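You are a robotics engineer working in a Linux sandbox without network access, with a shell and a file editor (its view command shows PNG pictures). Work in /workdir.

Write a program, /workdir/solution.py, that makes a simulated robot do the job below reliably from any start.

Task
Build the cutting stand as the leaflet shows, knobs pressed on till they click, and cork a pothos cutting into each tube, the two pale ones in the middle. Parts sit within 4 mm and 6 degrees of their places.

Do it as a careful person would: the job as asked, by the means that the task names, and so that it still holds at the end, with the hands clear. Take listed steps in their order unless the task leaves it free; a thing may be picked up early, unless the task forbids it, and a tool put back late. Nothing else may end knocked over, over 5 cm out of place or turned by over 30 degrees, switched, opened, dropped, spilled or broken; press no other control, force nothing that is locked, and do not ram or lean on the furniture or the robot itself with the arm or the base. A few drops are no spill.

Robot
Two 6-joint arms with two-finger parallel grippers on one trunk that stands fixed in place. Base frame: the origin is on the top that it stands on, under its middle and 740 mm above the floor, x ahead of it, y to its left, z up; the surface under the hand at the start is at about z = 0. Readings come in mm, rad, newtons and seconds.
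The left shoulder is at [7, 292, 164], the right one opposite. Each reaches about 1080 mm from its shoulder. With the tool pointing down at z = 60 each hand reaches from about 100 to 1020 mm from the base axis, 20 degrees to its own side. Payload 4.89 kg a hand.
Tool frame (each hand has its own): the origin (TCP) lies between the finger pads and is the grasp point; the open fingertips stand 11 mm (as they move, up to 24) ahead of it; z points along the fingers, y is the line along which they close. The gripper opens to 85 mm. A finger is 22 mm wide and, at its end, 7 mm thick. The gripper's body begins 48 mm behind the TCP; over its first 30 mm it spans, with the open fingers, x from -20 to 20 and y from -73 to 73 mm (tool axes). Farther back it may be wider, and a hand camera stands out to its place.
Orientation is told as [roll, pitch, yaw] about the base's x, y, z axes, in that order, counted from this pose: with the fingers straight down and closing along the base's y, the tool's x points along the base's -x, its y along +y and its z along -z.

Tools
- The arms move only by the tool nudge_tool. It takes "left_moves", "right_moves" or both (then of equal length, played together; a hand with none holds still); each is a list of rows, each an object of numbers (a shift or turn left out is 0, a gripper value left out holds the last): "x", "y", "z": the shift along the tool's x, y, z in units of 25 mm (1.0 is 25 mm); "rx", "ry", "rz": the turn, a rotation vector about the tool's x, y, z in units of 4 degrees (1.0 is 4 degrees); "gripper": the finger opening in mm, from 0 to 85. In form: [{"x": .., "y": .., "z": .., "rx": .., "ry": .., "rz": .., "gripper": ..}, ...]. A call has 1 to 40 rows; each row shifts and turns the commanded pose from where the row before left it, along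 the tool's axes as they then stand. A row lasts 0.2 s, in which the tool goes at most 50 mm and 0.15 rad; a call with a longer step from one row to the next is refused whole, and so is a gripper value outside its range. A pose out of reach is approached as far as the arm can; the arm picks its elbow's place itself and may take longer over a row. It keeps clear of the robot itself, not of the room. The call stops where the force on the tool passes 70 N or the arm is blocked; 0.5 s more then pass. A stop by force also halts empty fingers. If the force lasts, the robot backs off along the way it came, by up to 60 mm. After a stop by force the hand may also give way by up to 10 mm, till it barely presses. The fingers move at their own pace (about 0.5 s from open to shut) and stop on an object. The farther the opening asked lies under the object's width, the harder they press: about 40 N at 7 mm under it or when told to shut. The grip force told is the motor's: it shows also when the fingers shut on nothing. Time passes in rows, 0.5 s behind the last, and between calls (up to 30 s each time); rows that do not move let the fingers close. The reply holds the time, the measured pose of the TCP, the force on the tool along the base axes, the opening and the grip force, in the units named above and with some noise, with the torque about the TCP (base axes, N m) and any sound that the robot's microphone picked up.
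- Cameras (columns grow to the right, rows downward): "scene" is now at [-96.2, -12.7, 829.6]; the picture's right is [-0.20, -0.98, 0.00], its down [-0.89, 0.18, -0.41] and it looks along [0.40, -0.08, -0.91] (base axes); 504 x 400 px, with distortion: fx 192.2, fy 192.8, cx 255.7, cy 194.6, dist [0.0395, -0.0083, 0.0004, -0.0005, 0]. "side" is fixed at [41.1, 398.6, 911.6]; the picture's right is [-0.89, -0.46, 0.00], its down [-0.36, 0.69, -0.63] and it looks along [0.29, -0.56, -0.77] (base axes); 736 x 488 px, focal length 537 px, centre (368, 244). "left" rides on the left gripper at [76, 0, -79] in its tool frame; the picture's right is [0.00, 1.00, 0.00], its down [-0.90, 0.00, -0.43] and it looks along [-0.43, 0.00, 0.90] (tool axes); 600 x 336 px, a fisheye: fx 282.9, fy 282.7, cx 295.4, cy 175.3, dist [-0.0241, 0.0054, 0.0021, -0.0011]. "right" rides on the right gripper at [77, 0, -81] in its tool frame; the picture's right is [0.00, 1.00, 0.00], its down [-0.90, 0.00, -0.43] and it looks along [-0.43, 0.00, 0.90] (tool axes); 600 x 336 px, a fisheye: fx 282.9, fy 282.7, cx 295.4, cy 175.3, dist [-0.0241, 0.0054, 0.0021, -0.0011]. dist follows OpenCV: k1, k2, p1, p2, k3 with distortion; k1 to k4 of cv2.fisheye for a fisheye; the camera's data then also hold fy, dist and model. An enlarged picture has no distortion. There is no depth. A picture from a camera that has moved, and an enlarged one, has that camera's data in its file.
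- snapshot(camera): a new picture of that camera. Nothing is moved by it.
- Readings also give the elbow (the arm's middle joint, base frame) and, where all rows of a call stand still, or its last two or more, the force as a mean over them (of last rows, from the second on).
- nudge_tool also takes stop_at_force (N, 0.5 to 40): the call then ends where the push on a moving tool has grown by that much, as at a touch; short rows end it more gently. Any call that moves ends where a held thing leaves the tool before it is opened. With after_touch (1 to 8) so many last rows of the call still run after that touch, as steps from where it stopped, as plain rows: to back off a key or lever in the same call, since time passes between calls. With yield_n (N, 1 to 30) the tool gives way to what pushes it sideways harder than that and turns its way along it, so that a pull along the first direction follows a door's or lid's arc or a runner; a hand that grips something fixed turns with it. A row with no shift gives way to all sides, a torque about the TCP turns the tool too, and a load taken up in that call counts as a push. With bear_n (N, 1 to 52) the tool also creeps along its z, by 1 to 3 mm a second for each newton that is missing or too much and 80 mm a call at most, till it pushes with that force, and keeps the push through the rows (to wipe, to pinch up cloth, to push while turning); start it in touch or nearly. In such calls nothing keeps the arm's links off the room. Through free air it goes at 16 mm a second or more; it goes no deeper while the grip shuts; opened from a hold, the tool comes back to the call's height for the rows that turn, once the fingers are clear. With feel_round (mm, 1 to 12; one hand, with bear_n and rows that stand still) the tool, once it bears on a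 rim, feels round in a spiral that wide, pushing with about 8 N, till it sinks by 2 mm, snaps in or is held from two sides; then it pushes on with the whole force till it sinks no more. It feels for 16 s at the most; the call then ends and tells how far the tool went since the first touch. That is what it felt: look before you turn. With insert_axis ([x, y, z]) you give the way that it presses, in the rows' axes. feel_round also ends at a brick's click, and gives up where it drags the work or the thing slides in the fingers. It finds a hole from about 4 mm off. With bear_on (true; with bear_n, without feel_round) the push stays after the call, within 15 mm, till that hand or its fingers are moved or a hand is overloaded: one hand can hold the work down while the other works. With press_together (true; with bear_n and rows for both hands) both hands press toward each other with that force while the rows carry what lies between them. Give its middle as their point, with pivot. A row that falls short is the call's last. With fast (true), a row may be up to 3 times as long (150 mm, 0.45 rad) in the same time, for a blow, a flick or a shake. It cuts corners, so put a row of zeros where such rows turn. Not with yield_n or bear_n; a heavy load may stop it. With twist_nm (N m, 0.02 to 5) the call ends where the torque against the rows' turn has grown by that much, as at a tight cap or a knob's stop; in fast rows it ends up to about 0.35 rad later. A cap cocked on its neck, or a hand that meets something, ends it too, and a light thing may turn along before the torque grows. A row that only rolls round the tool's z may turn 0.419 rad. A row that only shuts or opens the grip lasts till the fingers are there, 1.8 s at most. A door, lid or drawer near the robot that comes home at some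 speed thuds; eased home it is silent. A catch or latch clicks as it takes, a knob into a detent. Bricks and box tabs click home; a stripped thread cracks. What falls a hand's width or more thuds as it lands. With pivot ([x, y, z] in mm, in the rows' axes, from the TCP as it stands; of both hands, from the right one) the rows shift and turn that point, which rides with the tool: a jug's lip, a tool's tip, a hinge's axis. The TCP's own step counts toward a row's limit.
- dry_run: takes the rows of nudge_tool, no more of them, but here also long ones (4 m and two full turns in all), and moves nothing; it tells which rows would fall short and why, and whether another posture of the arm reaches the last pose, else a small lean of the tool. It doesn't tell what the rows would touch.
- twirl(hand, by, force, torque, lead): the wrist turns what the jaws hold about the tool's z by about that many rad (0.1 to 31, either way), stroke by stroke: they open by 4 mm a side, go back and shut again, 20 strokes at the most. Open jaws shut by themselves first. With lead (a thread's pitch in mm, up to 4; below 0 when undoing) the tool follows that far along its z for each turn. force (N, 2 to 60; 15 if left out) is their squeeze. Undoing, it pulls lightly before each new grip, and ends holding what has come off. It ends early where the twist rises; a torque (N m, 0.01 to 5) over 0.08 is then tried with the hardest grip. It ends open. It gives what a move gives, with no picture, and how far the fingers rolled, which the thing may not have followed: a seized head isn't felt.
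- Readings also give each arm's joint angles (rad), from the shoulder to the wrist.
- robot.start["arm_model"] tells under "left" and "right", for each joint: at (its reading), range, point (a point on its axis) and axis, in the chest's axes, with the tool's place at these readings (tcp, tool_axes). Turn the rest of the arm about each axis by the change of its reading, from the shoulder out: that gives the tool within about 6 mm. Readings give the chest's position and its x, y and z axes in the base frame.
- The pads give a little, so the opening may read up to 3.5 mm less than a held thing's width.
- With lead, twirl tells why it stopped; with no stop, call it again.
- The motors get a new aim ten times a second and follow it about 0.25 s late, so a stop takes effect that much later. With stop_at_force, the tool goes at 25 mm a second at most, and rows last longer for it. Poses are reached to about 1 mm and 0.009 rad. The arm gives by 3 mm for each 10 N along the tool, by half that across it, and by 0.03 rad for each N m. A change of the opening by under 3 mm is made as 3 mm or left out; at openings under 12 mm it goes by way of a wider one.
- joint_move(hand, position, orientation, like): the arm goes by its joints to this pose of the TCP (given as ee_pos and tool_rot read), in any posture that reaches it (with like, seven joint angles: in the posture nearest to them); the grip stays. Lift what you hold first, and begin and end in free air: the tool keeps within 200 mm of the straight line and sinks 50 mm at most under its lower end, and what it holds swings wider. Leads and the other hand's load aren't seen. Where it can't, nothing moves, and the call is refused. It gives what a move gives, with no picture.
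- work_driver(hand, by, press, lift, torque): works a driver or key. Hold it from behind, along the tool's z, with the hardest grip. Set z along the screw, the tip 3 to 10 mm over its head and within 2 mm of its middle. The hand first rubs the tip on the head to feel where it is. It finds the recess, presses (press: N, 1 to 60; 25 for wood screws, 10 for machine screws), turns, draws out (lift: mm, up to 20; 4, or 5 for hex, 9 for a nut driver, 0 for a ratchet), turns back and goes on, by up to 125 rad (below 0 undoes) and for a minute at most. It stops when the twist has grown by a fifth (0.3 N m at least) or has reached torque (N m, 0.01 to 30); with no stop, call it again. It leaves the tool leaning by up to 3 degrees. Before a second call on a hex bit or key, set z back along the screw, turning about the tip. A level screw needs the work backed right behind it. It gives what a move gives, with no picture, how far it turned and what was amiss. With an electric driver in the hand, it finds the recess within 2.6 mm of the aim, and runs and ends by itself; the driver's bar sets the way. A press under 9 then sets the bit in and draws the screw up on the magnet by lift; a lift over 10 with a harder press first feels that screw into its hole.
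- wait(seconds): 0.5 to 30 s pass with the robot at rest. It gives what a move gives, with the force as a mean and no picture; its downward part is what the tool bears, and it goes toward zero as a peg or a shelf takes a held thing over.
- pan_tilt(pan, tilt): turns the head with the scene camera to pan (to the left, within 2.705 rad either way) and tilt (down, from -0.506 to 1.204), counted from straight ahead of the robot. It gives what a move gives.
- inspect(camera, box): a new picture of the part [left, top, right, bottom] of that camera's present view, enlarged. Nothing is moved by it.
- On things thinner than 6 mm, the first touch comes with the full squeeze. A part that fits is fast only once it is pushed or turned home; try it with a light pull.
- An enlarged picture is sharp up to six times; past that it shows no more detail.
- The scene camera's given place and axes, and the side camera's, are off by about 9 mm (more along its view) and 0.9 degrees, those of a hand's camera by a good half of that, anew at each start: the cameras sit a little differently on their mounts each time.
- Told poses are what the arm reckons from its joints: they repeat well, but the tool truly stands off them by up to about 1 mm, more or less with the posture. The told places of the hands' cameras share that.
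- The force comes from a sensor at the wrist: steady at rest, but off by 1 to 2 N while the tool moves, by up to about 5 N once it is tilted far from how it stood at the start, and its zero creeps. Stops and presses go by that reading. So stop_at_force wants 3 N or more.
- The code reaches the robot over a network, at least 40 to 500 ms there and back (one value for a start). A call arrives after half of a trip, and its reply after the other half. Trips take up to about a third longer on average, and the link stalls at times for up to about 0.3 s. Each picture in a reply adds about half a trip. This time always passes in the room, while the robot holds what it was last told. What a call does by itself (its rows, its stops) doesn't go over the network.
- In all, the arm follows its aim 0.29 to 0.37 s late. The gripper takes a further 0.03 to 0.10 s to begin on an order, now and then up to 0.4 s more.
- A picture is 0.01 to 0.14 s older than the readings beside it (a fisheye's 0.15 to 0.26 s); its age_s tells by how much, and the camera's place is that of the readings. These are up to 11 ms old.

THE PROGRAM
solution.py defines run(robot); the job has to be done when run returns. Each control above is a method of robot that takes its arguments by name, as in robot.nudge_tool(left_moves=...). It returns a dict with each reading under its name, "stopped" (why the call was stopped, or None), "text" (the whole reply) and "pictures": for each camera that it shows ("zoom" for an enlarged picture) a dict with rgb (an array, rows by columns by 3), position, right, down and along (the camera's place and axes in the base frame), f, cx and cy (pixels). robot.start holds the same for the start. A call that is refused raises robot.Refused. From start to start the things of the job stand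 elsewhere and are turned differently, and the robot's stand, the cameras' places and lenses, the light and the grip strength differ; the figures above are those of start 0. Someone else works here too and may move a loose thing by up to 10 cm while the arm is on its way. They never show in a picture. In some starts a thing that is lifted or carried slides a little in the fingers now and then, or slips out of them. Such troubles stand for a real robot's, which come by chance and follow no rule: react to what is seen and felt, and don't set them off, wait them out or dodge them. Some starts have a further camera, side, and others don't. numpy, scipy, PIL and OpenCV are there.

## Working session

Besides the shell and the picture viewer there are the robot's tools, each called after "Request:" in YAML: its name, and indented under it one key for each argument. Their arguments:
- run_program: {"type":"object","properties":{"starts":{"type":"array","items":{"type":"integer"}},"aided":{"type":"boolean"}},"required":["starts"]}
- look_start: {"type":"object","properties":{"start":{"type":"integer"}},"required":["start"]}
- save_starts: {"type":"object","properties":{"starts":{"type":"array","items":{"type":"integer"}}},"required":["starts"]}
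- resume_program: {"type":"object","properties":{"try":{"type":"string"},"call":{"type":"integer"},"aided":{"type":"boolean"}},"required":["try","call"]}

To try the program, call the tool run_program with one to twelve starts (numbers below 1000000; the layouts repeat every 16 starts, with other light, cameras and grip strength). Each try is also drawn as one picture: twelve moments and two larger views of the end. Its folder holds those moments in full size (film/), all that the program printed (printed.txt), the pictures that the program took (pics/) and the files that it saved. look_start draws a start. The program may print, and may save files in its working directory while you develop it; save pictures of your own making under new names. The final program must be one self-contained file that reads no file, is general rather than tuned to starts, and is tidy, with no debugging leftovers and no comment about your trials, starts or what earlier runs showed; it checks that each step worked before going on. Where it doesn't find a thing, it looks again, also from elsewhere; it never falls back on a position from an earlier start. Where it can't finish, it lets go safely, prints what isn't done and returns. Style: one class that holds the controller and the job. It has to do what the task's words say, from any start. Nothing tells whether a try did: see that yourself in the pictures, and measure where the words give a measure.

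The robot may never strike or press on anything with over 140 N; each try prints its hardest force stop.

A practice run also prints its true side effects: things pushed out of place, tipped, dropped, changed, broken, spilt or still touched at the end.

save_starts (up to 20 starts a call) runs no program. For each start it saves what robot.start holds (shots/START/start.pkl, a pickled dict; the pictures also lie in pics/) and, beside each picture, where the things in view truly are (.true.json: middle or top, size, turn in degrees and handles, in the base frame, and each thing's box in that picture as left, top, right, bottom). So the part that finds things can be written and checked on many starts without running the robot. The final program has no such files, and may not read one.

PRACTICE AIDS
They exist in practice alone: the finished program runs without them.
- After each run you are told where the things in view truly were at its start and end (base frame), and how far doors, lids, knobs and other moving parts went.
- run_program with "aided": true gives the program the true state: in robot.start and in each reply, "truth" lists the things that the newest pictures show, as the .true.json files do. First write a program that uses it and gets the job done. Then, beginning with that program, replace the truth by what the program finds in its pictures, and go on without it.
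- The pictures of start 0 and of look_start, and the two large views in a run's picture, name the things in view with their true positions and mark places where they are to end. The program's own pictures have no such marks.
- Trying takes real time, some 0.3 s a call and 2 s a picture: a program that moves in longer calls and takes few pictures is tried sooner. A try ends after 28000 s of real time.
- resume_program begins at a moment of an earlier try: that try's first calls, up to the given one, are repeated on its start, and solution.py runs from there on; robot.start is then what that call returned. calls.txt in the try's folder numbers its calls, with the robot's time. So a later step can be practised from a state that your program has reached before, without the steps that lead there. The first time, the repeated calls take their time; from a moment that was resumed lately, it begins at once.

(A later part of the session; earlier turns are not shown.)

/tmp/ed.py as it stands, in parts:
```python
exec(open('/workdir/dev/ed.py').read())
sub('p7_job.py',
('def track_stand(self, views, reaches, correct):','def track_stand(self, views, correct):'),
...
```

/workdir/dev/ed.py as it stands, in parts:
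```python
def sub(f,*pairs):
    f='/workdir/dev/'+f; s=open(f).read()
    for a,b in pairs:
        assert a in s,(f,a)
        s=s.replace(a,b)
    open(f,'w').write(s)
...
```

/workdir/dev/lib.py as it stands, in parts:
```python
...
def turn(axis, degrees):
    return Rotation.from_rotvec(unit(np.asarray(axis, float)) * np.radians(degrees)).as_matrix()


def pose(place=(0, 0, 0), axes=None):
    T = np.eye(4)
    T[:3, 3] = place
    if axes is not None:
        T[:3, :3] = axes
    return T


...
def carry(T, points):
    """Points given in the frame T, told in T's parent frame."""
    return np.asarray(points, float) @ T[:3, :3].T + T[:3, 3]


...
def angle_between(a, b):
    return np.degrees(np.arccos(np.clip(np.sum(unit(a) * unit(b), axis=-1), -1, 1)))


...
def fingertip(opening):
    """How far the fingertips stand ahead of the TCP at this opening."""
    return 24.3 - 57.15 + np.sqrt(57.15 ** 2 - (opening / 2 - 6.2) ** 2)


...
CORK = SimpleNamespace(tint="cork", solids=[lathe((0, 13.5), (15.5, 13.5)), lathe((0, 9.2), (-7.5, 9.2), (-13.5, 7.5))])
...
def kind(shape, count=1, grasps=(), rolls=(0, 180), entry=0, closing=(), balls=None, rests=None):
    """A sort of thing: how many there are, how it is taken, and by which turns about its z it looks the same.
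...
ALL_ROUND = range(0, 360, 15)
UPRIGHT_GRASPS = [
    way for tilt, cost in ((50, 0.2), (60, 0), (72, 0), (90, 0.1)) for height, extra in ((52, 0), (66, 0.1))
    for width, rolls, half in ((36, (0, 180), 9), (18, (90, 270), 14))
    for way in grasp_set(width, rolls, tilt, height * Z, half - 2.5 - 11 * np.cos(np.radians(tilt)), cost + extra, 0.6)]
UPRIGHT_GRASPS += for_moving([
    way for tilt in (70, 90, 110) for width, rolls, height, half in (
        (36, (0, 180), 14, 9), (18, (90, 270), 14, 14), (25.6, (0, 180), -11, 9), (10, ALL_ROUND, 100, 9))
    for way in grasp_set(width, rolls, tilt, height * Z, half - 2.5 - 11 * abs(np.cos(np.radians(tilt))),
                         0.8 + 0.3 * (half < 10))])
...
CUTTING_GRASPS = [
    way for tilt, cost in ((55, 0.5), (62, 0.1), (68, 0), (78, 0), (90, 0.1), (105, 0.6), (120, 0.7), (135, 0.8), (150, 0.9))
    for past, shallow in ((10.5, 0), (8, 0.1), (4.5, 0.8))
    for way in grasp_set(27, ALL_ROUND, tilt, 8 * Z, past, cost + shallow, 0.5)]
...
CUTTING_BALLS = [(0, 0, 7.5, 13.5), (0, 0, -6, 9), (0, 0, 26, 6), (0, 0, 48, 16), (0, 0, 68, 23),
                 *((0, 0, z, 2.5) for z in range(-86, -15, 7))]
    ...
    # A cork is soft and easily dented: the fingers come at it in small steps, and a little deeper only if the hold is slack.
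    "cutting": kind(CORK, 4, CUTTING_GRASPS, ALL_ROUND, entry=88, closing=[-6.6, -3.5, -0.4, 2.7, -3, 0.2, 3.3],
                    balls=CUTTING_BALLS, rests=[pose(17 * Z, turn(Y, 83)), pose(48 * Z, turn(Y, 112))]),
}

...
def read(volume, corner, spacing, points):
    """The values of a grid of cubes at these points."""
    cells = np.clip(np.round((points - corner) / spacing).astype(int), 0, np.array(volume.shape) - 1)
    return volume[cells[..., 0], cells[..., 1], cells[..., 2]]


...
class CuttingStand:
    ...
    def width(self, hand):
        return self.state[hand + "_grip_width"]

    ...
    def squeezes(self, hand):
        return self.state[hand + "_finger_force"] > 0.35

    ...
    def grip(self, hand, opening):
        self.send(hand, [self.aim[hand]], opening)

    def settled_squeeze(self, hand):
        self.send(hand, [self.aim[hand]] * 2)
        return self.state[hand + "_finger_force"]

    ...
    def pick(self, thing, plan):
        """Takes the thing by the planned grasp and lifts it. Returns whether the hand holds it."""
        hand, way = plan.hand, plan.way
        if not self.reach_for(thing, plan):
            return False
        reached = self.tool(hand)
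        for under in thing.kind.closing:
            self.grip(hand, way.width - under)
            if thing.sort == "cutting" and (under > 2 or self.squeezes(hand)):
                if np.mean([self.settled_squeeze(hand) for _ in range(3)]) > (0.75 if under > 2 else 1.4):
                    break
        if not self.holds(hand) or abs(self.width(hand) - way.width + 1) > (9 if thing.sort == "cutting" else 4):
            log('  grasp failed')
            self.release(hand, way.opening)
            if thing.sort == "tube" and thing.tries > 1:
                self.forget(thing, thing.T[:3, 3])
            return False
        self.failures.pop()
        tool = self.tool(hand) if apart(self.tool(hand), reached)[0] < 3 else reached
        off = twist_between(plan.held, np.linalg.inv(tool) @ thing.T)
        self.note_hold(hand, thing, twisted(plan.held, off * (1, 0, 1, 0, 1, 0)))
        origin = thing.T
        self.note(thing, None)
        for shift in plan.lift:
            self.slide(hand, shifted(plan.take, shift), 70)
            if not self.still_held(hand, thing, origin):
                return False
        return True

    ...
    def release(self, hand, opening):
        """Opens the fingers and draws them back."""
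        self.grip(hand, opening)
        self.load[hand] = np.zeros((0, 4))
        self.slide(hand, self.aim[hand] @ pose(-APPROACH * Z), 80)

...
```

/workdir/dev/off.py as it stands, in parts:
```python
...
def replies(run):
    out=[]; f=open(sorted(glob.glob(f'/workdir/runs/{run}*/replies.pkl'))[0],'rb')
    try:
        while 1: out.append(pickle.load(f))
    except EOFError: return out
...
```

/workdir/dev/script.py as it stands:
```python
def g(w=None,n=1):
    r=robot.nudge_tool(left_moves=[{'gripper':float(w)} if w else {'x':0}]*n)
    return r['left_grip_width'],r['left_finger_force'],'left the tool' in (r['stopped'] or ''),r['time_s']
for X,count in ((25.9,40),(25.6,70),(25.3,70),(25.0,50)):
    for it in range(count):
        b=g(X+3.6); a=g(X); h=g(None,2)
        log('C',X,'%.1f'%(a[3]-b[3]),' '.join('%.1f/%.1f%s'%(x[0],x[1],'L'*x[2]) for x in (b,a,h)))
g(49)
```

```bash
cd /workdir && cat dev/p9_dev.py dev/build.sh dev/chk.sh
```

```text
# ---------------------------------------------------------------- DEV ONLY
import pickle, sys, time, os, json, traceback
LOG = None
def log(*a):
    LOG.write(' '.join(map(str, a)) + '\n'); LOG.flush()
def fmt(T):
    if T is None: return 'None'
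    return '(%.1f %.1f %.1f|z %.2f %.2f %.2f|yaw %.1f)' % (*T[:3, 3], *T[:3, 2], yaw_of(T))
class Rec:
    chaos = None
    def __init__(s, robot, n0):
        s.r, s.n, s.start, s.Refused, s.out = robot, n0, robot.start, robot.Refused, open('replies.pkl', 'wb')
    def __getattr__(s, name):
        def call(**k):
            if name == 'nudge_tool' and s.chaos: s.chaos(k)
            rep = getattr(s.r, name)(**k); s.n += 1
            pickle.dump((s.n, name, k, rep), s.out); s.out.flush()
            if name == 'nudge_tool':
                h = 'left' if 'left_moves' in k else 'right'
                o = {a: b for a, b in k.items() if 'moves' not in a}
                if o or rep['stopped'] or 'sound' in rep['text'] or 'click' in rep['text'] or 'gripper' in k[h + '_moves'][0] and len(k[h + '_moves']) == 1:
                    extra = [l for l in rep['text'].split('\n') if not l.startswith(('left_', 'right_', 'time_s', 'chest', 'head pan')) and 'joints allow' not in l]
                    log(f'   #{s.n}', h[0], len(k[h + '_moves']), o, rep[h + '_ee_pos'], 'F', rep[h + '_wrist_force'], 'w', rep[h + '_grip_width'], rep[h + '_finger_force'], ' / '.join(extra).replace("the force on the tool changed by as much as was asked; the commanded pose now lies on the row's line, as far along as the tool got", 'FORCE')[:330])
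            return rep
        return call
def save_views(views, tag):
    pickle.dump([SimpleNamespace(**{**v.__dict__, 'maps': {}}) for v in views], open(f'views_{tag}.pkl', 'wb'))
def load_views(path):
    V = pickle.load(open(path, 'rb'))
    for v in V: v.rgb = v.rgb if v.rgb.dtype == np.uint8 else np.uint8(np.clip(v.rgb.astype('f4') * v.eye.cast + 0.5, 0, 255))
    return V
def listing(job):
    for t in job.things:
        if t.sort != 'tube': log('  *', t.name, t.shade or '', fmt(t.T), t.on.name if t.on else '')
def checkpoint(job, tag):
    pickle.dump((job.robot.n, {k: (next(v) if k == 'numbers' else v) for k, v in job.__dict__.items() if k != 'robot' and not callable(v)}), open(f'ck_{tag}.pkl', 'wb'))
    log('CHECKPOINT', tag, 'call', job.robot.n, 't', job.state['time_s'])
def restore(path, robot):
    n, d = pickle.load(open(path, 'rb'))
    job = CuttingStand.__new__(CuttingStand); job.__dict__.update(d); job.robot = robot(n)
    job.__dict__.setdefault('bumps', {h: [] for h in HANDS}); job.__dict__.setdefault('lost', []); job.__dict__.setdefault('holder_shift', np.zeros(3))
    job.last_seen = {k: v if isinstance(v := job.last_seen.get(k, []), list) else [v] for k in KINDS}
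    job.blocks.setdefault('guard', guard_blocks(job.arms.values()))
    job.numbers = itertools.count(job.numbers)
    for t in job.things: t.kind = KINDS[t.sort]
    return job
def run(robot):
    global LOG
    LOG = open('log.txt', 'w'); t0 = time.time()
    env = dict(globals()); env['robot'] = robot
    try:
        exec(compile(open('/workdir/dev/script.py').read(), 'script', 'exec'), env)
    except Exception:
        log(traceback.format_exc()); print(traceback.format_exc()[-900:])
    import resource; log('real', round(time.time() - t0), 'cpu', round(time.process_time()), 'peakMB', resource.getrusage(resource.RUSAGE_SELF).ru_maxrss // 1024)
def chaos(job, todo):
    # todo: {sort: [fraction of the travel at which the fingers open for a moment, or None, ...]}
    def hook(k):
        h = 'left' if 'left_moves' in k else 'right'; rows = k[h + '_moves']
        held = [t for t in job.things if t.T is None]
        if len(k) == 1 and len(rows) > 7 and len(job.load[h]) and held and todo.get(held[0].sort):
            f = todo[held[0].sort].pop(0)
            if f is not None:
                i = int(f * (len(rows) - 5)); log('  CHAOS', held[0].name, i, len(rows))
                rows[i]['gripper'] = job.width(h) + 12; rows[i + 4]['gripper'] = job.opening[h]
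    job.robot.chaos = hook
def go_on(job, done):
    # runs work() from a checkpoint after so many steps
    job.take_stock = lambda: None
    if done >= 0: job.clear_parts = lambda: None
    left = [max(done, 0)]; install = job.install
    def skip(*step):
        left[0] -= 1
        return left[0] >= 0 or install(*step)
    job.install = skip
    job.work()
#!/bin/bash
cd /workdir/dev; cat p[1-7]_*.py > lib.py
if [ "$1" = final ]; then cat lib.py p8_run.py > /tmp/all.py; python3 strip.py /tmp/all.py ../solution.py; else cat lib.py p9_dev.py > ../solution.py; fi
python3 -c "compile(open('/workdir/solution.py').read(),'s','exec')"
#!/bin/bash
# one-line health of each start of a run: chk.sh NNN
for r in /workdir/runs/$1_*; do f=$r/log.txt; echo "== $(basename $r) leant $(grep -c leant $f) bump $(grep -c BUMP $f) forget $(grep -c FORGET $f) slip $(grep -c SLIP $f) aside $(grep -c ASIDE $f) rake $(grep -c RAKE $f) shove $(grep -c SHOVE $f) graspfail $(grep -c 'grasp failed' $f) noway $(grep -c -E 'no way|not brought|no put' $f) search $(grep -c '  search' $f) reach $(grep -c '  reach' $f) thud $(grep -c thud $f) $(tail -1 $f)"; grep leant $f | cut -c1-200 | head -3; grep 'left to go' $f | awk '{printf "%s ", $4}'; echo; cat $r/printed.txt; done
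```

```bash
cd /workdir && cat > /tmp/fz.py <<'EOF'
import pickle, glob, numpy as np
out=[]
for r in sorted(glob.glob('runs/05[5-8]_*')):
    try: f=open(r+'/replies.pkl','rb')
    except: continue
    L=[]
    while True:
        try:
            n,name,k,rep=pickle.load(f); rep=dict(rep); rep.pop('pictures',None); L.append((n,name,k,rep))
        except Exception: break
    for i,(n,name,k,rep) in enumerate(L):
        if name!='nudge_tool': continue
        h='left' if 'left_moves' in k else 'right'
        rows=k[h+'_moves']
        if len(rows)==1 and abs(rows[0].get('gripper',0)-24.3)<0.05:
            fs=[x[3][h+'_finger_force'] for x in L[i+1:i+4]]
            ws=[x[3][h+'_grip_width'] for x in L[i+1:i+4]]
            out.append((r[5:],n,np.mean(fs),np.mean(ws),bool(rep['stopped'])))
F=np.array([o[2] for o in out]);W=np.array([o[3] for o in out])
print(len(out),np.percentile(F,[0,5,10,25,50,75,90,100]).round(2),np.percentile(W,[0,5,25,50,75,95,100]).round(2))
import collections
d=collections.defaultdict(list)
for o in out:d[o[0]].append('%.1f/%.1f%s'%(o[2],o[3],'L'*o[4]))
for k,v in d.items():print(k,*v)
EOF
python /tmp/fz.py
```

```text
130 [0.   0.07 0.13 0.23 0.78 1.43 1.94 2.53] [23.6  24.3  24.8  24.9  31.73 32.07 40.83]
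055_start79 0.3/31.7 0.3/31.9 0.1/32.2 0.3/31.7 0.1/31.9 0.2/32.1 0.3/31.5 0.4/31.7 0.1/31.9 0.3/32.1 0.3/31.7 0.3/31.9 0.1/31.9 0.3/31.5 0.2/31.7 0.2/31.7 0.1/31.9 0.1/31.7 0.1/31.7 0.1/40.8 0.3/31.5 0.2/31.7 0.4/31.9 0.1/31.9 0.0/31.7 0.2/31.7 0.0/31.9 0.2/31.5 0.2/31.7 1.0/31.6 0.1/31.7 0.2/31.9 0.1/32.1 0.2/31.5 0.2/31.7 0.3/31.9 0.3/32.2 0.2/31.7 0.2/31.9 0.2/40.8 0.1/31.5 0.2/31.7 0.2/31.7 0.2/32.2 0.3/31.7 0.2/31.9 0.4/31.9 0.3/31.7 0.3/31.7 0.2/31.9 0.2/31.7 0.3/31.7 0.2/31.9 0.2/31.5 0.4/31.7 0.3/31.7 0.3/31.9 0.1/31.7 0.2/31.9 0.2/40.8
056_start79 1.8/24.9 0.2/24.3L 2.5/23.9 0.7/24.3 2.2/24.9 0.5/24.3L
057_start67 1.4/24.8 1.4/25.2 1.6/24.8 1.4/24.8 2.4/24.4
057_start70 1.4/24.8 1.3/24.8 1.7/24.8 1.1/24.8 1.1/24.8 1.5/24.8 2.2/24.5
057_start77 2.1/24.4 1.5/24.8L 1.1/24.8 0.7/24.8 1.3/24.8 1.4/24.8
057_start78 1.4/24.8 2.5/24.5 2.1/24.5 1.4/24.8 1.7/24.8 1.0/24.8
057_start79 2.0/24.2 1.4/24.9 0.7/24.9L 2.2/24.3 1.4/24.9 0.9/25.3L
058_start64 1.1/24.8 1.7/24.5 0.8/24.8L 0.9/24.8 1.3/24.8 1.3/24.8
058_start69 1.6/24.8 1.7/24.8 1.5/24.8 1.3/24.8 1.9/24.8
058_start71 1.3/24.8 1.5/24.8 0.9/24.8 1.7/23.6 1.3/24.8 1.1/24.8 1.2/24.8
058_start72 1.3/24.8L 2.2/24.5 0.9/24.8
058_start73 1.0/24.8 1.9/24.0 0.4/24.8L 1.9/24.0 1.5/24.5L
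058_start81 2.2/24.4 1.0/25.2 1.8/24.9 2.3/24.4 2.0/24.4 1.2/24.9 1.5/24.9 1.1/24.9
```

```bash
cd /workdir && cat > /tmp/e.py <<'EOF'
exec(open('dev/ed.py').read())
sub('p7_job.py',
('''        """Opens the fingers and draws them back."""
        self.grip(hand, opening)
''','''        """Opens the fingers, wider if they still press on something, and draws them back."""
        self.grip(hand, opening)
        if self.state[hand + "_finger_force"] > 1:
            self.grip(hand, min(self.width(hand) + 8, 85))
'''),
('''            if thing.sort == "cutting" and (under > 2 or self.squeezes(hand)):
                if np.mean([self.settled_squeeze(hand) for _ in range(3)]) > (0.75 if under > 2 else 1.4):
''','''            if thing.sort == "cutting" and (under > 1 or self.squeezes(hand)):
                if np.mean([self.settled_squeeze(hand) for _ in range(3)]) > (0.65 if under > 1 else 1.4):
'''))
sub('p3_parts.py',
('''    "cutting": kind(CORK, 4, CUTTING_GRASPS, ALL_ROUND, entry=88, closing=[-6.6, -3.5, -0.4, 2.7, -3, 0.2, 3.3],
                    balls=CUTTING_BALLS, rests=[pose(17 * Z, turn(Y, 83)), pose(48 * Z, turn(Y, 112))]),
''','''    "cutting": kind(CORK, 4, CUTTING_GRASPS, ALL_ROUND, entry=88, closing=[-7.3, -4.2, -1.1, 2, -3.5, -0.4, 2.7, -2.9, 0.2, 3.3],
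                    balls=CUTTING_BALLS, rests=[pose(17 * Z, turn(Y, 83)), pose(48 * Z, turn(Y, 112))]),
'''),
('''    way for tilt in (70, 90, 110) for width, rolls, height, half in (
        (36, (0, 180), 14, 9), (18, (90, 270), 14, 14), (25.6, (0, 180), -11, 9), (10, ALL_ROUND, 100, 9))
''','''    way for tilt, tenon, pin in ((70, -17.5, 101), (90, -13.5, 101), (110, -14, 104)) for width, rolls, height, half in (
        (36, (0, 180), 14, 9), (18, (90, 270), 14, 14), (25.6, (0, 180), tenon, 9), (10, ALL_ROUND, pin, 9))
'''))
EOF
python /tmp/e.py && echo "CuttingStand(Rec(robot,0)).work()" > dev/script.py && dev/build.sh && cat > /tmp/t.py <<'EOF'
exec(open('dev/lib.py').read())
for w in UPRIGHT_GRASPS:
    if not w.seats and w.width in (25.6,10) and w.opening<w.width+10:
        G=w.poses[0]
        # finger box corners: x +-11, z from fingertip back 35
        tip=fingertip(w.width)
        pts=np.array([(x,0,z) for x in (-11,11) for z in np.linspace(tip-30,tip,31)])
        P=carry(G,pts); near=P[np.abs(P[:,0])<=9.5]
        print(w.width, round(angle_between(G[:3,2],-Z)), near[:,2].min().round(1), near[:,2].max().round(1))
EOF
python /tmp/t.py
```

```text
25.6 70 -28.8 -2.6
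25.6 70 -28.8 -2.6
10 70 89.7 115.9
10 70 89.7 115.9
25.6 90 -24.5 -2.5
25.6 90 -24.5 -2.5
10 90 90.0 112.0
10 90 90.0 112.0
25.6 110 -28.9 -2.7
25.6 110 -28.9 -2.7
10 110 89.1 115.3
10 110 89.1 115.3
```

Request:
run_program:
  starts: [72,73,74,82,83,92]

```text
start 72: the program ran to its end; ended at 1814 s after 636 calls; force stops 0; side effects: none; picture: runs/063_start72/film.png
truly, at the start (base frame, mm): stand plinth middle [379.0, -82.0, 14.0], turned -90.0 degrees; wooden upright middle [481.0, 23.0, 9.0], turned 99.0 degrees; wooden upright middle [473.0, -133.0, 9.0], turned -37.0 degrees; tube rail middle [216.0, -67.0, 8.0], turned -89.0 degrees; glass tube middle [228.0, 232.0, 79.0], turned 76.0 degrees; glass tube middle [282.0, 218.0, 79.0], turned 76.0 degrees; glass tube middle [336.0, 204.0, 79.0], turned 76.0 degrees; glass tube middle [391.0, 190.0, 79.0], turned 76.0 degrees; dark pothos cutting middle [214.0, -256.0, 14.0], turned -105.0 degrees; pale pothos cutting middle [183.0, -204.0, 16.0], turned -71.0 degrees; pale pothos cutting middle [527.0, -217.0, 19.0], turned -9.0 degrees; dark pothos cutting middle [218.0, -166.0, 23.0], turned -100.0 degrees; brass knob middle [277.0, 4.0, 12.0], turned -34.0 degrees; brass knob middle [152.0, 294.0, 12.0], turned 142.0 degrees; board stack leaflet middle [628.0, 510.0, 133.0], turned -90.0 degrees; cutting stand leaflet middle [629.0, -32.0, 133.0], turned -89.0 degrees
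truly, at the end (base frame, mm): stand plinth middle [379.0, -82.0, 14.0], turned -90.0 degrees; wooden upright middle [380.0, -237.0, 76.0], turned -90.0 degrees; wooden upright middle [379.0, 73.0, 76.0], turned 90.0 degrees; tube rail middle [379.0, -82.0, 121.0], turned -90.0 degrees; glass tube middle [378.0, 18.0, 83.0], turned 60.0 degrees; glass tube middle [378.0, -49.0, 83.0], turned 45.0 degrees; glass tube middle [378.0, -115.0, 83.0], turned 45.0 degrees; glass tube middle [379.0, -181.0, 83.0], turned 45.0 degrees; dark pothos cutting middle [378.0, -180.0, 159.0], turned 19.0 degrees; pale pothos cutting middle [377.0, -43.0, 154.0], turned 103.0 degrees; pale pothos cutting middle [373.0, -115.0, 154.0], turned -168.0 degrees; dark pothos cutting middle [378.0, 17.0, 159.0], turned 49.0 degrees; brass knob middle [380.0, -237.0, 140.0], turned -77.0 degrees; brass knob middle [378.0, 73.0, 141.0], turned 130.0 degrees

start 73: the program ran to its end; ended at 1080 s after 444 calls; force stops 0; side effects: none; picture: runs/063_start73/film.png
truly, at the start (base frame, mm): stand plinth middle [327.0, -16.0, 14.0], turned -93.0 degrees; wooden upright middle [441.0, 92.0, 9.0], turned 87.0 degrees; wooden upright middle [430.0, -99.0, 9.0], turned -90.0 degrees; tube rail middle [180.0, -23.0, 8.0], turned -81.0 degrees; glass tube middle [244.0, 247.0, 79.0], turned 83.0 degrees; glass tube middle [300.0, 239.0, 79.0], turned 83.0 degrees; glass tube middle [355.0, 232.0, 79.0], turned 83.0 degrees; glass tube middle [411.0, 225.0, 79.0], turned 83.0 degrees; dark pothos cutting middle [296.0, -382.0, 14.0], turned -85.0 degrees; pale pothos cutting middle [275.0, -257.0, 101.0], turned 179.0 degrees; pale pothos cutting middle [395.0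, -347.0, 12.0], turned -103.0 degrees; dark pothos cutting middle [387.0, -408.0, 14.0], turned 61.0 degrees; brass knob middle [95.0, -108.0, 12.0], turned -138.0 degrees; brass knob middle [97.0, 224.0, 12.0], turned -49.0 degrees; cutting stand leaflet middle [583.0, 6.0, 133.0], turned -91.0 degrees; cutting holder middle [316.0, -257.0, 51.0], turned -90.0 degrees
truly, at the end (base frame, mm): stand plinth middle [327.0, -16.0, 14.0], turned -93.0 degrees; wooden upright middle [319.0, -171.0, 76.0], turned -93.0 degrees; wooden upright middle [336.0, 138.0, 76.0], turned 87.0 degrees; tube rail middle [327.0, -16.0, 121.0], turned -93.0 degrees; glass tube middle [333.0, 83.0, 83.0], turned 56.0 degrees; glass tube middle [329.0, 16.0, 83.0], turned 70.0 degrees; glass tube middle [325.0, -50.0, 83.0], turned 42.0 degrees; glass tube middle [321.0, -115.0, 83.0], turned 42.0 degrees; dark pothos cutting middle [333.0, 83.0, 159.0], turned -37.0 degrees; pale pothos cutting middle [320.0, -46.0, 154.0], turned 145.0 degrees; pale pothos cutting middle [331.0, 22.0, 154.0], turned 73.0 degrees; dark pothos cutting middle [322.0, -115.0, 159.0], turned -105.0 degrees; brass knob middle [319.0, -171.0, 140.0], turned -171.0 degrees; brass knob middle [336.0, 138.0, 140.0], turned -36.0 degrees

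start 74: the program ran to its end; ended at 1491 s after 522 calls; force stops 0; side effects: none; picture: runs/063_start74/film.png
truly, at the start (base frame, mm): stand plinth middle [354.0, -77.0, 14.0], turned -99.0 degrees; wooden upright middle [469.0, 33.0, 9.0], turned 90.0 degrees; wooden upright middle [469.0, -153.0, 9.0], turned -90.0 degrees; tube rail middle [229.0, -70.0, 8.0], turned -89.0 degrees; glass tube middle [232.0, 187.0, 79.0], turned 98.0 degrees; glass tube middle [287.0, 194.0, 79.0], turned 98.0 degrees; glass tube middle [343.0, 202.0, 79.0], turned 98.0 degrees; glass tube middle [398.0, 209.0, 79.0], turned 98.0 degrees; dark pothos cutting middle [167.0, -154.0, 19.0], turned -46.0 degrees; pale pothos cutting middle [145.0, -140.0, 20.0], turned 38.0 degrees; pale pothos cutting middle [453.0, -483.0, 12.0], turned 167.0 degrees; dark pothos cutting middle [601.0, -250.0, 16.0], turned 140.0 degrees; brass knob middle [84.0, 203.0, 12.0], turned -26.0 degrees; brass knob middle [113.0, -50.0, 12.0], turned 47.0 degrees; board stack leaflet middle [628.0, 510.0, 133.0], turned -90.0 degrees; cutting stand leaflet middle [620.0, -32.0, 133.0], turned -94.0 degrees
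truly, at the end (base frame, mm): stand plinth middle [354.0, -77.0, 14.0], turned -99.0 degrees; wooden upright middle [378.0, 76.0, 76.0], turned 81.0 degrees; wooden upright middle [330.0, -230.0, 76.0], turned -99.0 degrees; tube rail middle [354.0, -77.0, 121.0], turned -99.0 degrees; glass tube middle [337.0, -175.0, 83.0], turned 51.0 degrees; glass tube middle [348.0, -110.0, 83.0], turned 66.0 degrees; glass tube middle [360.0, -45.0, 83.0], turned 81.0 degrees; glass tube middle [370.0, 21.0, 83.0], turned 81.0 degrees; dark pothos cutting middle [369.0, 21.0, 159.0], turned 131.0 degrees; pale pothos cutting middle [361.0, -51.0, 154.0], turned -71.0 degrees; pale pothos cutting middle [352.0, -106.0, 154.0], turned 48.0 degrees; dark pothos cutting middle [338.0, -174.0, 159.0], turned -159.0 degrees; brass knob middle [378.0, 76.0, 140.0], turned -22.0 degrees; brass knob middle [330.0, -230.0, 140.0], turned 53.0 degrees

start 82: the program ran to its end; ended at 1101 s after 461 calls; force stops 0; side effects: none; picture: runs/063_start82/film.png
truly, at the start (base frame, mm): stand plinth middle [362.0, -53.0, 14.0], turned -87.0 degrees; wooden upright middle [458.0, 42.0, 9.0], turned 97.0 degrees; wooden upright middle [484.0, -117.0, 9.0], turned -83.0 degrees; tube rail middle [206.0, -24.0, 8.0], turned -93.0 degrees; glass tube middle [361.0, 229.0, 79.0], turned 87.0 degrees; glass tube middle [417.0, 226.0, 79.0], turned 87.0 degrees; glass tube middle [473.0, 224.0, 79.0], turned 87.0 degrees; glass tube middle [529.0, 221.0, 79.0], turned 87.0 degrees; dark pothos cutting middle [196.0, -24.0, 30.0], turned -139.0 degrees; pale pothos cutting middle [149.0, -172.0, 19.0], turned 46.0 degrees; pale pothos cutting middle [547.0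, -376.0, 11.0], turned 169.0 degrees; dark pothos cutting middle [505.0, -414.0, 26.0], turned 103.0 degrees; brass knob middle [254.0, 196.0, 12.0], turned 152.0 degrees; brass knob middle [109.0, 197.0, 12.0], turned 109.0 degrees; cutting stand leaflet middle [629.0, -53.0, 133.0], turned -88.0 degrees; tube holder middle [445.0, 225.0, 21.0], turned -93.0 degrees
truly, at the end (base frame, mm): stand plinth middle [362.0, -53.0, 14.0], turned -87.0 degrees; wooden upright middle [355.0, 101.0, 76.0], turned 93.0 degrees; wooden upright middle [369.0, -208.0, 76.0], turned -88.0 degrees; tube rail middle [363.0, -53.0, 121.0], turned -87.0 degrees; glass tube middle [357.0, 46.0, 83.0], turned 63.0 degrees; glass tube middle [361.0, -20.0, 83.0], turned 63.0 degrees; glass tube middle [363.0, -85.0, 83.0], turned 47.0 degrees; glass tube middle [368.0, -152.0, 83.0], turned 47.0 degrees; dark pothos cutting middle [358.0, 46.0, 159.0], turned 172.0 degrees; pale pothos cutting middle [356.0, -22.0, 154.0], turned -153.0 degrees; pale pothos cutting middle [367.0, -91.0, 154.0], turned -59.0 degrees; dark pothos cutting middle [367.0, -152.0, 159.0], turned -128.0 degrees; brass knob middle [369.0, -208.0, 140.0], turned 125.0 degrees; brass knob middle [355.0, 101.0, 140.0], turned 127.0 degrees

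start 83: the program ran to its end; ended at 1124 s after 441 calls; force stops 0; side effects: none; picture: runs/063_start83/film.png
truly, at the start (base frame, mm): stand plinth middle [351.0, 20.0, 14.0], turned -80.0 degrees; wooden upright middle [495.0, 94.0, 9.0], turned 93.0 degrees; wooden upright middle [479.0, -93.0, 9.0], turned -93.0 degrees; tube rail middle [231.0, 27.0, 8.0], turned -89.0 degrees; glass tube middle [302.0, 292.0, 79.0], turned 107.0 degrees; glass tube middle [356.0, 309.0, 79.0], turned 107.0 degrees; glass tube middle [409.0, 325.0, 79.0], turned 107.0 degrees; glass tube middle [463.0, 342.0, 79.0], turned 107.0 degrees; dark pothos cutting middle [113.0, -241.0, 14.0], turned -83.0 degrees; pale pothos cutting middle [313.0, -220.0, 101.0], turned -175.0 degrees; pale pothos cutting middle [418.0, -340.0, 12.0], turned 124.0 degrees; dark pothos cutting middle [118.0, -124.0, 14.0], turned 104.0 degrees; brass knob middle [179.0, 344.0, 12.0], turned -160.0 degrees; brass knob middle [131.0, 160.0, 12.0], turned 31.0 degrees; tube holder middle [382.0, 317.0, 21.0], turned -73.0 degrees; spacer batten middle [496.0, 530.0, 10.0], turned -180.0 degrees
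truly, at the end (base frame, mm): stand plinth middle [351.0, 20.0, 14.0], turned -80.0 degrees; wooden upright middle [323.0, 172.0, 76.0], turned 101.0 degrees; wooden upright middle [379.0, -133.0, 76.0], turned -80.0 degrees; tube rail middle [351.0, 20.0, 121.0], turned -80.0 degrees; glass tube middle [369.0, -78.0, 83.0], turned 56.0 degrees; glass tube middle [356.0, -13.0, 83.0], turned 55.0 degrees; glass tube middle [345.0, 52.0, 83.0], turned 71.0 degrees; glass tube middle [332.0, 118.0, 83.0], turned 61.0 degrees; dark pothos cutting middle [369.0, -78.0, 159.0], turned 100.0 degrees; pale pothos cutting middle [351.0, -12.0, 154.0], turned 167.0 degrees; pale pothos cutting middle [349.0, 48.0, 154.0], turned -52.0 degrees; dark pothos cutting middle [332.0, 117.0, 159.0], turned 154.0 degrees; brass knob middle [323.0, 172.0, 140.0], turned -179.0 degrees; brass knob middle [379.0, -133.0, 140.0], turned 26.0 degrees

start 92: the program ran to its end; ended at 1289 s after 515 calls; force stops 0; side effects: none; picture: runs/063_start92/film.png
truly, at the start (base frame, mm): stand plinth middle [345.0, -44.0, 14.0], turned -95.0 degrees; wooden upright middle [468.0, 42.0, 9.0], turned 96.0 degrees; wooden upright middle [469.0, -172.0, 9.0], turned -64.0 degrees; tube rail middle [234.0, -68.0, 8.0], turned -90.0 degrees; glass tube middle [331.0, 212.0, 79.0], turned 90.0 degrees; glass tube middle [387.0, 212.0, 79.0], turned 90.0 degrees; glass tube middle [443.0, 212.0, 79.0], turned 90.0 degrees; glass tube middle [499.0, 211.0, 79.0], turned 90.0 degrees; dark pothos cutting middle [424.0, -254.0, 62.0], turned -161.0 degrees; pale pothos cutting middle [75.0, -183.0, 19.0], turned -28.0 degrees; pale pothos cutting middle [541.0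, -330.0, 19.0], turned -152.0 degrees; dark pothos cutting middle [344.0, -397.0, 69.0], turned -98.0 degrees; brass knob middle [64.0, 207.0, 12.0], turned 18.0 degrees; brass knob middle [158.0, 91.0, 12.0], turned -15.0 degrees; cutting stand leaflet middle [639.0, -53.0, 133.0], turned -90.0 degrees; tube holder middle [415.0, 212.0, 21.0], turned -90.0 degrees
truly, at the end (base frame, mm): stand plinth middle [345.0, -44.0, 14.0], turned -95.0 degrees; wooden upright middle [359.0, 111.0, 76.0], turned 85.0 degrees; wooden upright middle [332.0, -198.0, 76.0], turned -95.0 degrees; tube rail middle [346.0, -44.0, 121.0], turned -95.0 degrees; glass tube middle [337.0, -142.0, 83.0], turned 55.0 degrees; glass tube middle [343.0, -76.0, 83.0], turned 55.0 degrees; glass tube middle [348.0, -10.0, 83.0], turned 55.0 degrees; glass tube middle [354.0, 55.0, 83.0], turned 70.0 degrees; dark pothos cutting middle [337.0, -141.0, 159.0], turned -155.0 degrees; pale pothos cutting middle [343.0, -10.0, 154.0], turned -175.0 degrees; pale pothos cutting middle [346.0, -72.0, 154.0], turned 51.0 degrees; dark pothos cutting middle [354.0, 56.0, 159.0], turned -50.0 degrees; brass knob middle [359.0, 111.0, 140.0], turned 44.0 degrees; brass knob middle [332.0, -198.0, 140.0], turned -20.0 degrees
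```

```bash
cd /workdir && dev/chk.sh 063; sed -i 's/05\[5-8\]_/063_/; s/-24.3)<0.05/-CMD)<0.05/; s/^out=\[\]/import sys; CMD=float(sys.argv[1]); out=[]/' /tmp/fz.py; python /tmp/fz.py 25.0; python /tmp/fz.py 24.3; grep -h 'see hold' runs/063_*/log.txt | cut -c1-70
```

```text
== 063_start72 leant 0 bump 0 forget 0 slip 0 aside 11 rake 6 shove 8 graspfail 0 noway 0 search 0 reach 26 thud 0 real 1904 cpu 443 peakMB 338
0.1 2.1 -0.2 1.4 1.0 -0.4 -0.3 -0.2 -0.5 -1.7 -1.0 -2.0 2.8 -0.3 
== 063_start73 leant 0 bump 0 forget 0 slip 0 aside 1 rake 0 shove 0 graspfail 0 noway 0 search 0 reach 14 thud 0 real 1152 cpu 215 peakMB 342
15.8 -0.0 16.7 -0.1 -0.0 1.2 1.3 -0.1 -0.2 -0.1 0.0 4.7 3.0 -0.7 5.2 
== 063_start74 leant 0 bump 0 forget 1 slip 0 aside 3 rake 0 shove 0 graspfail 0 noway 1 search 0 reach 18 thud 0 real 1452 cpu 290 peakMB 342
0.8 0.1 -0.0 1.4 1.4 -0.8 -0.4 -0.1 -0.9 -1.5 -2.3 -0.9 -1.6 
== 063_start82 leant 0 bump 0 forget 0 slip 0 aside 2 rake 0 shove 0 graspfail 0 noway 0 search 0 reach 15 thud 0 real 1171 cpu 233 peakMB 339
-0.9 1.3 0.1 0.9 1.3 -0.3 -0.2 -0.3 -0.4 2.4 2.6 5.6 -1.0 
== 063_start83 leant 0 bump 0 forget 0 slip 0 aside 2 rake 0 shove 0 graspfail 0 noway 0 search 0 reach 15 thud 0 real 1190 cpu 252 peakMB 342
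1.2 21.0 0.5 0.1 1.4 0.2 -0.3 -0.8 -0.3 0.0 6.5 -2.0 -0.7 -1.8 
== 063_start92 leant 0 bump 0 forget 1 slip 0 aside 3 rake 0 shove 3 graspfail 0 noway 0 search 2 reach 17 thud 0 real 1328 cpu 287 peakMB 340
1.6 -0.1 0.3 1.6 1.8 -0.6 -0.0 -1.1 -0.7 6.1 -1.5 -1.2 -2.1 
37 [0.2  0.28 0.39 0.63 0.77 1.03 1.27 2.3 ] [24.   24.74 25.2  25.5  25.5  25.64 25.9 ]
063_start72 1.3/25.2L 0.9/25.6 1.3/25.6 1.1/25.6 1.1/25.5 0.7/25.9L 0.2/25.2L 0.9/25.2L
063_start73 0.8/24.8 1.7/24.5 0.7/25.2 2.3/24.0
063_start74 1.1/25.5 0.4/25.5L 1.0/25.2 0.5/25.2 0.8/24.8 0.9/25.5 0.7/25.5L 0.8/25.5
063_start82 0.9/25.5 0.2/25.5L 0.6/25.5L 0.6/25.8L 0.3/25.1 0.5/25.5
063_start83 0.8/25.2L 0.6/25.6 1.1/25.2 1.0/25.6 1.3/25.2L
063_start92 0.8/25.2 1.0/25.5 0.5/25.5L 0.3/25.5 1.0/25.2L 0.8/25.2
11 [0.5  0.62 0.73 1.02 1.07 1.2  1.33 2.23] [24.5  24.6  24.7  24.8  24.87 25.1  25.1 ]
063_start72 0.5/24.5
063_start74 1.1/24.8L 1.1/24.8
063_start82 1.3/24.7 1.0/24.7 2.2/25.1L 1.0/24.7 1.1/25.1L
063_start83 1.3/24.8
063_start92 1.1/24.9 0.7/24.8
  see hold 3 0.84 [ 0.2  0.4 -0.3 -0.1  0.5  0.3] [(0.84, 1), (0.57, 6
  see hold 3 0.81 [ 0.5  1.4 -2.4  0.   3.4 -0. ] [(0.81, 3), (0.02, 1
  see hold 3 0.81 [ 0.   0.  -0.2  0.   1.4 -0.3] [(0.81, 1), (0.03, 1
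  see hold 3 0.78 [ 0.2 -1.2 -0.4  0.3  0.8 -0.6] [(0.78, 1), (0.02, 1
  see hold 3 0.76 [-0.1  0.4  0.4  0.1 -1.  -0.4] [(0.76, 1), (0.02, 1
  see hold 3 0.83 [-0.1 -1.3  0.1  0.1  0.1 -0.3] [(0.83, 0), (0.45, 7
  see hold 2 0.77 [ 0.1 -0.   0.6 -0.4  0.3 -0.4] [(0.77, 1), (0.48, 1
  see hold 2 0.76 [ 1.1  0.1 -0.3  0.1 -0.4  0. ] [(0.76, 0), (0.46, 1
  see hold 3 0.83 [-0.  -0.1  1.8  0.   9.4 -0.1] [(0.61, 2), (0.01, 1
  see hold 3 0.81 [-0.   0.3  0.2  0.  -0.5 -0. ] [(0.81, 1), (0.29, 1
  see hold 3 0.84 [-0.2  0.9  0.9  0.  -0.7 -0.2] [(0.84, 1), (0.36, 1
  see hold 3 0.74 [ 0.4  0.6  1.  -0.2  0.5 -0.4] [(0.74, 1), (0.02, 1
  see hold 3 0.75 [-0.6 -0.2  1.   0.1 -0.9 -0.1] [(0.75, 1), (0.74, 6
  see hold 3 0.83 [ 0.1  0.4 -0.1  0.1 -0.2 -0.2] [(0.83, 0), (0.6, 7)
  see hold 3 0.82 [-0.2  0.4  0.5  0.1 -0.1 -0.3] [(0.82, 0), (0.02, 1
  see hold 3 0.79 [-0.  -0.4  0.2  0.   0.1 -0.1] [(0.79, 0), (0.63, 5
  see hold 3 0.83 [ 0.9  0.1 -2.   0.1 26.1 -0.3] [(0.02, 1), (0.01, 1
  see hold 3 0.84 [ 0.1 -0.  -0.2  0.3  0.7 -0.5] [(0.84, 1), (0.19, 1
  see hold 3 0.85 [-0.2 -0.5  0.9  0.1 -1.1 -0.4] [(0.85, 1), (0.68, 9
  see hold 3 0.84 [-0.1 -1.1  0.3  0.1 -0.7 -0.6] [(0.84, 1), (0.84, 6
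  see hold 3 0.72 [-0.2 -0.3  0.4  0.1 -0.8 -0.2] [(0.72, 1), (0.04, 1
  see hold 3 0.83 [-0.   0.   0.   0.1 -0.1 -0.1] [(0.83, 0), (0.83, 4
  see hold 3 0.71 [ 3.8  0.2  1.9 -0.1  0.8  0.1] [(0.71, 1), (0.48, 1
  see hold 3 0.85 [-0.2 -1.1  0.4  0.1 -0.3 -0.2] [(0.85, 0), (0.26, 1
  see hold 3 0.84 [ 0.1 -0.  -0.3  0.1  0.7 -0.3] [(0.84, 1), (0.52, 8
  see hold 3 0.77 [ 0.3 -0.4  0.7  0.3  0.3  0.7] [(0.77, 1), (0.43, 6
  see hold 3 0.83 [-0.2  0.8  0.4  0.  -0.1 -0.1] [(0.83, 0), (0.52, 9
  see hold 3 0.84 [-0.  -0.4  0.  -0.1  0.   0.1] [(0.84, 0), (0.54, 8
  see hold 3 0.67 [ 0.4  0.2 -1.  -0.  13.3  0.1] [(0.03, 0), (0.02, 1
  see hold 3 0.85 [-0.1 -0.2  0.5 -0.  -0.2  0.1] [(0.85, 0), (0.38, 1
  see hold 3 0.64 [ 0.4 -0.3 -1.   0.2 13.7 -0.7] [(0.02, 1), (0.01, 1
  see hold 3 0.73 [-0.1 -0.3  0.5 -0.1 -0.   0.4] [(0.73, 0), (0.57, 5
  see hold 3 0.67 [-0.1  0.1  0.3  0.1  0.3 -0.3] [(0.67, 0), (0.05, 1
```

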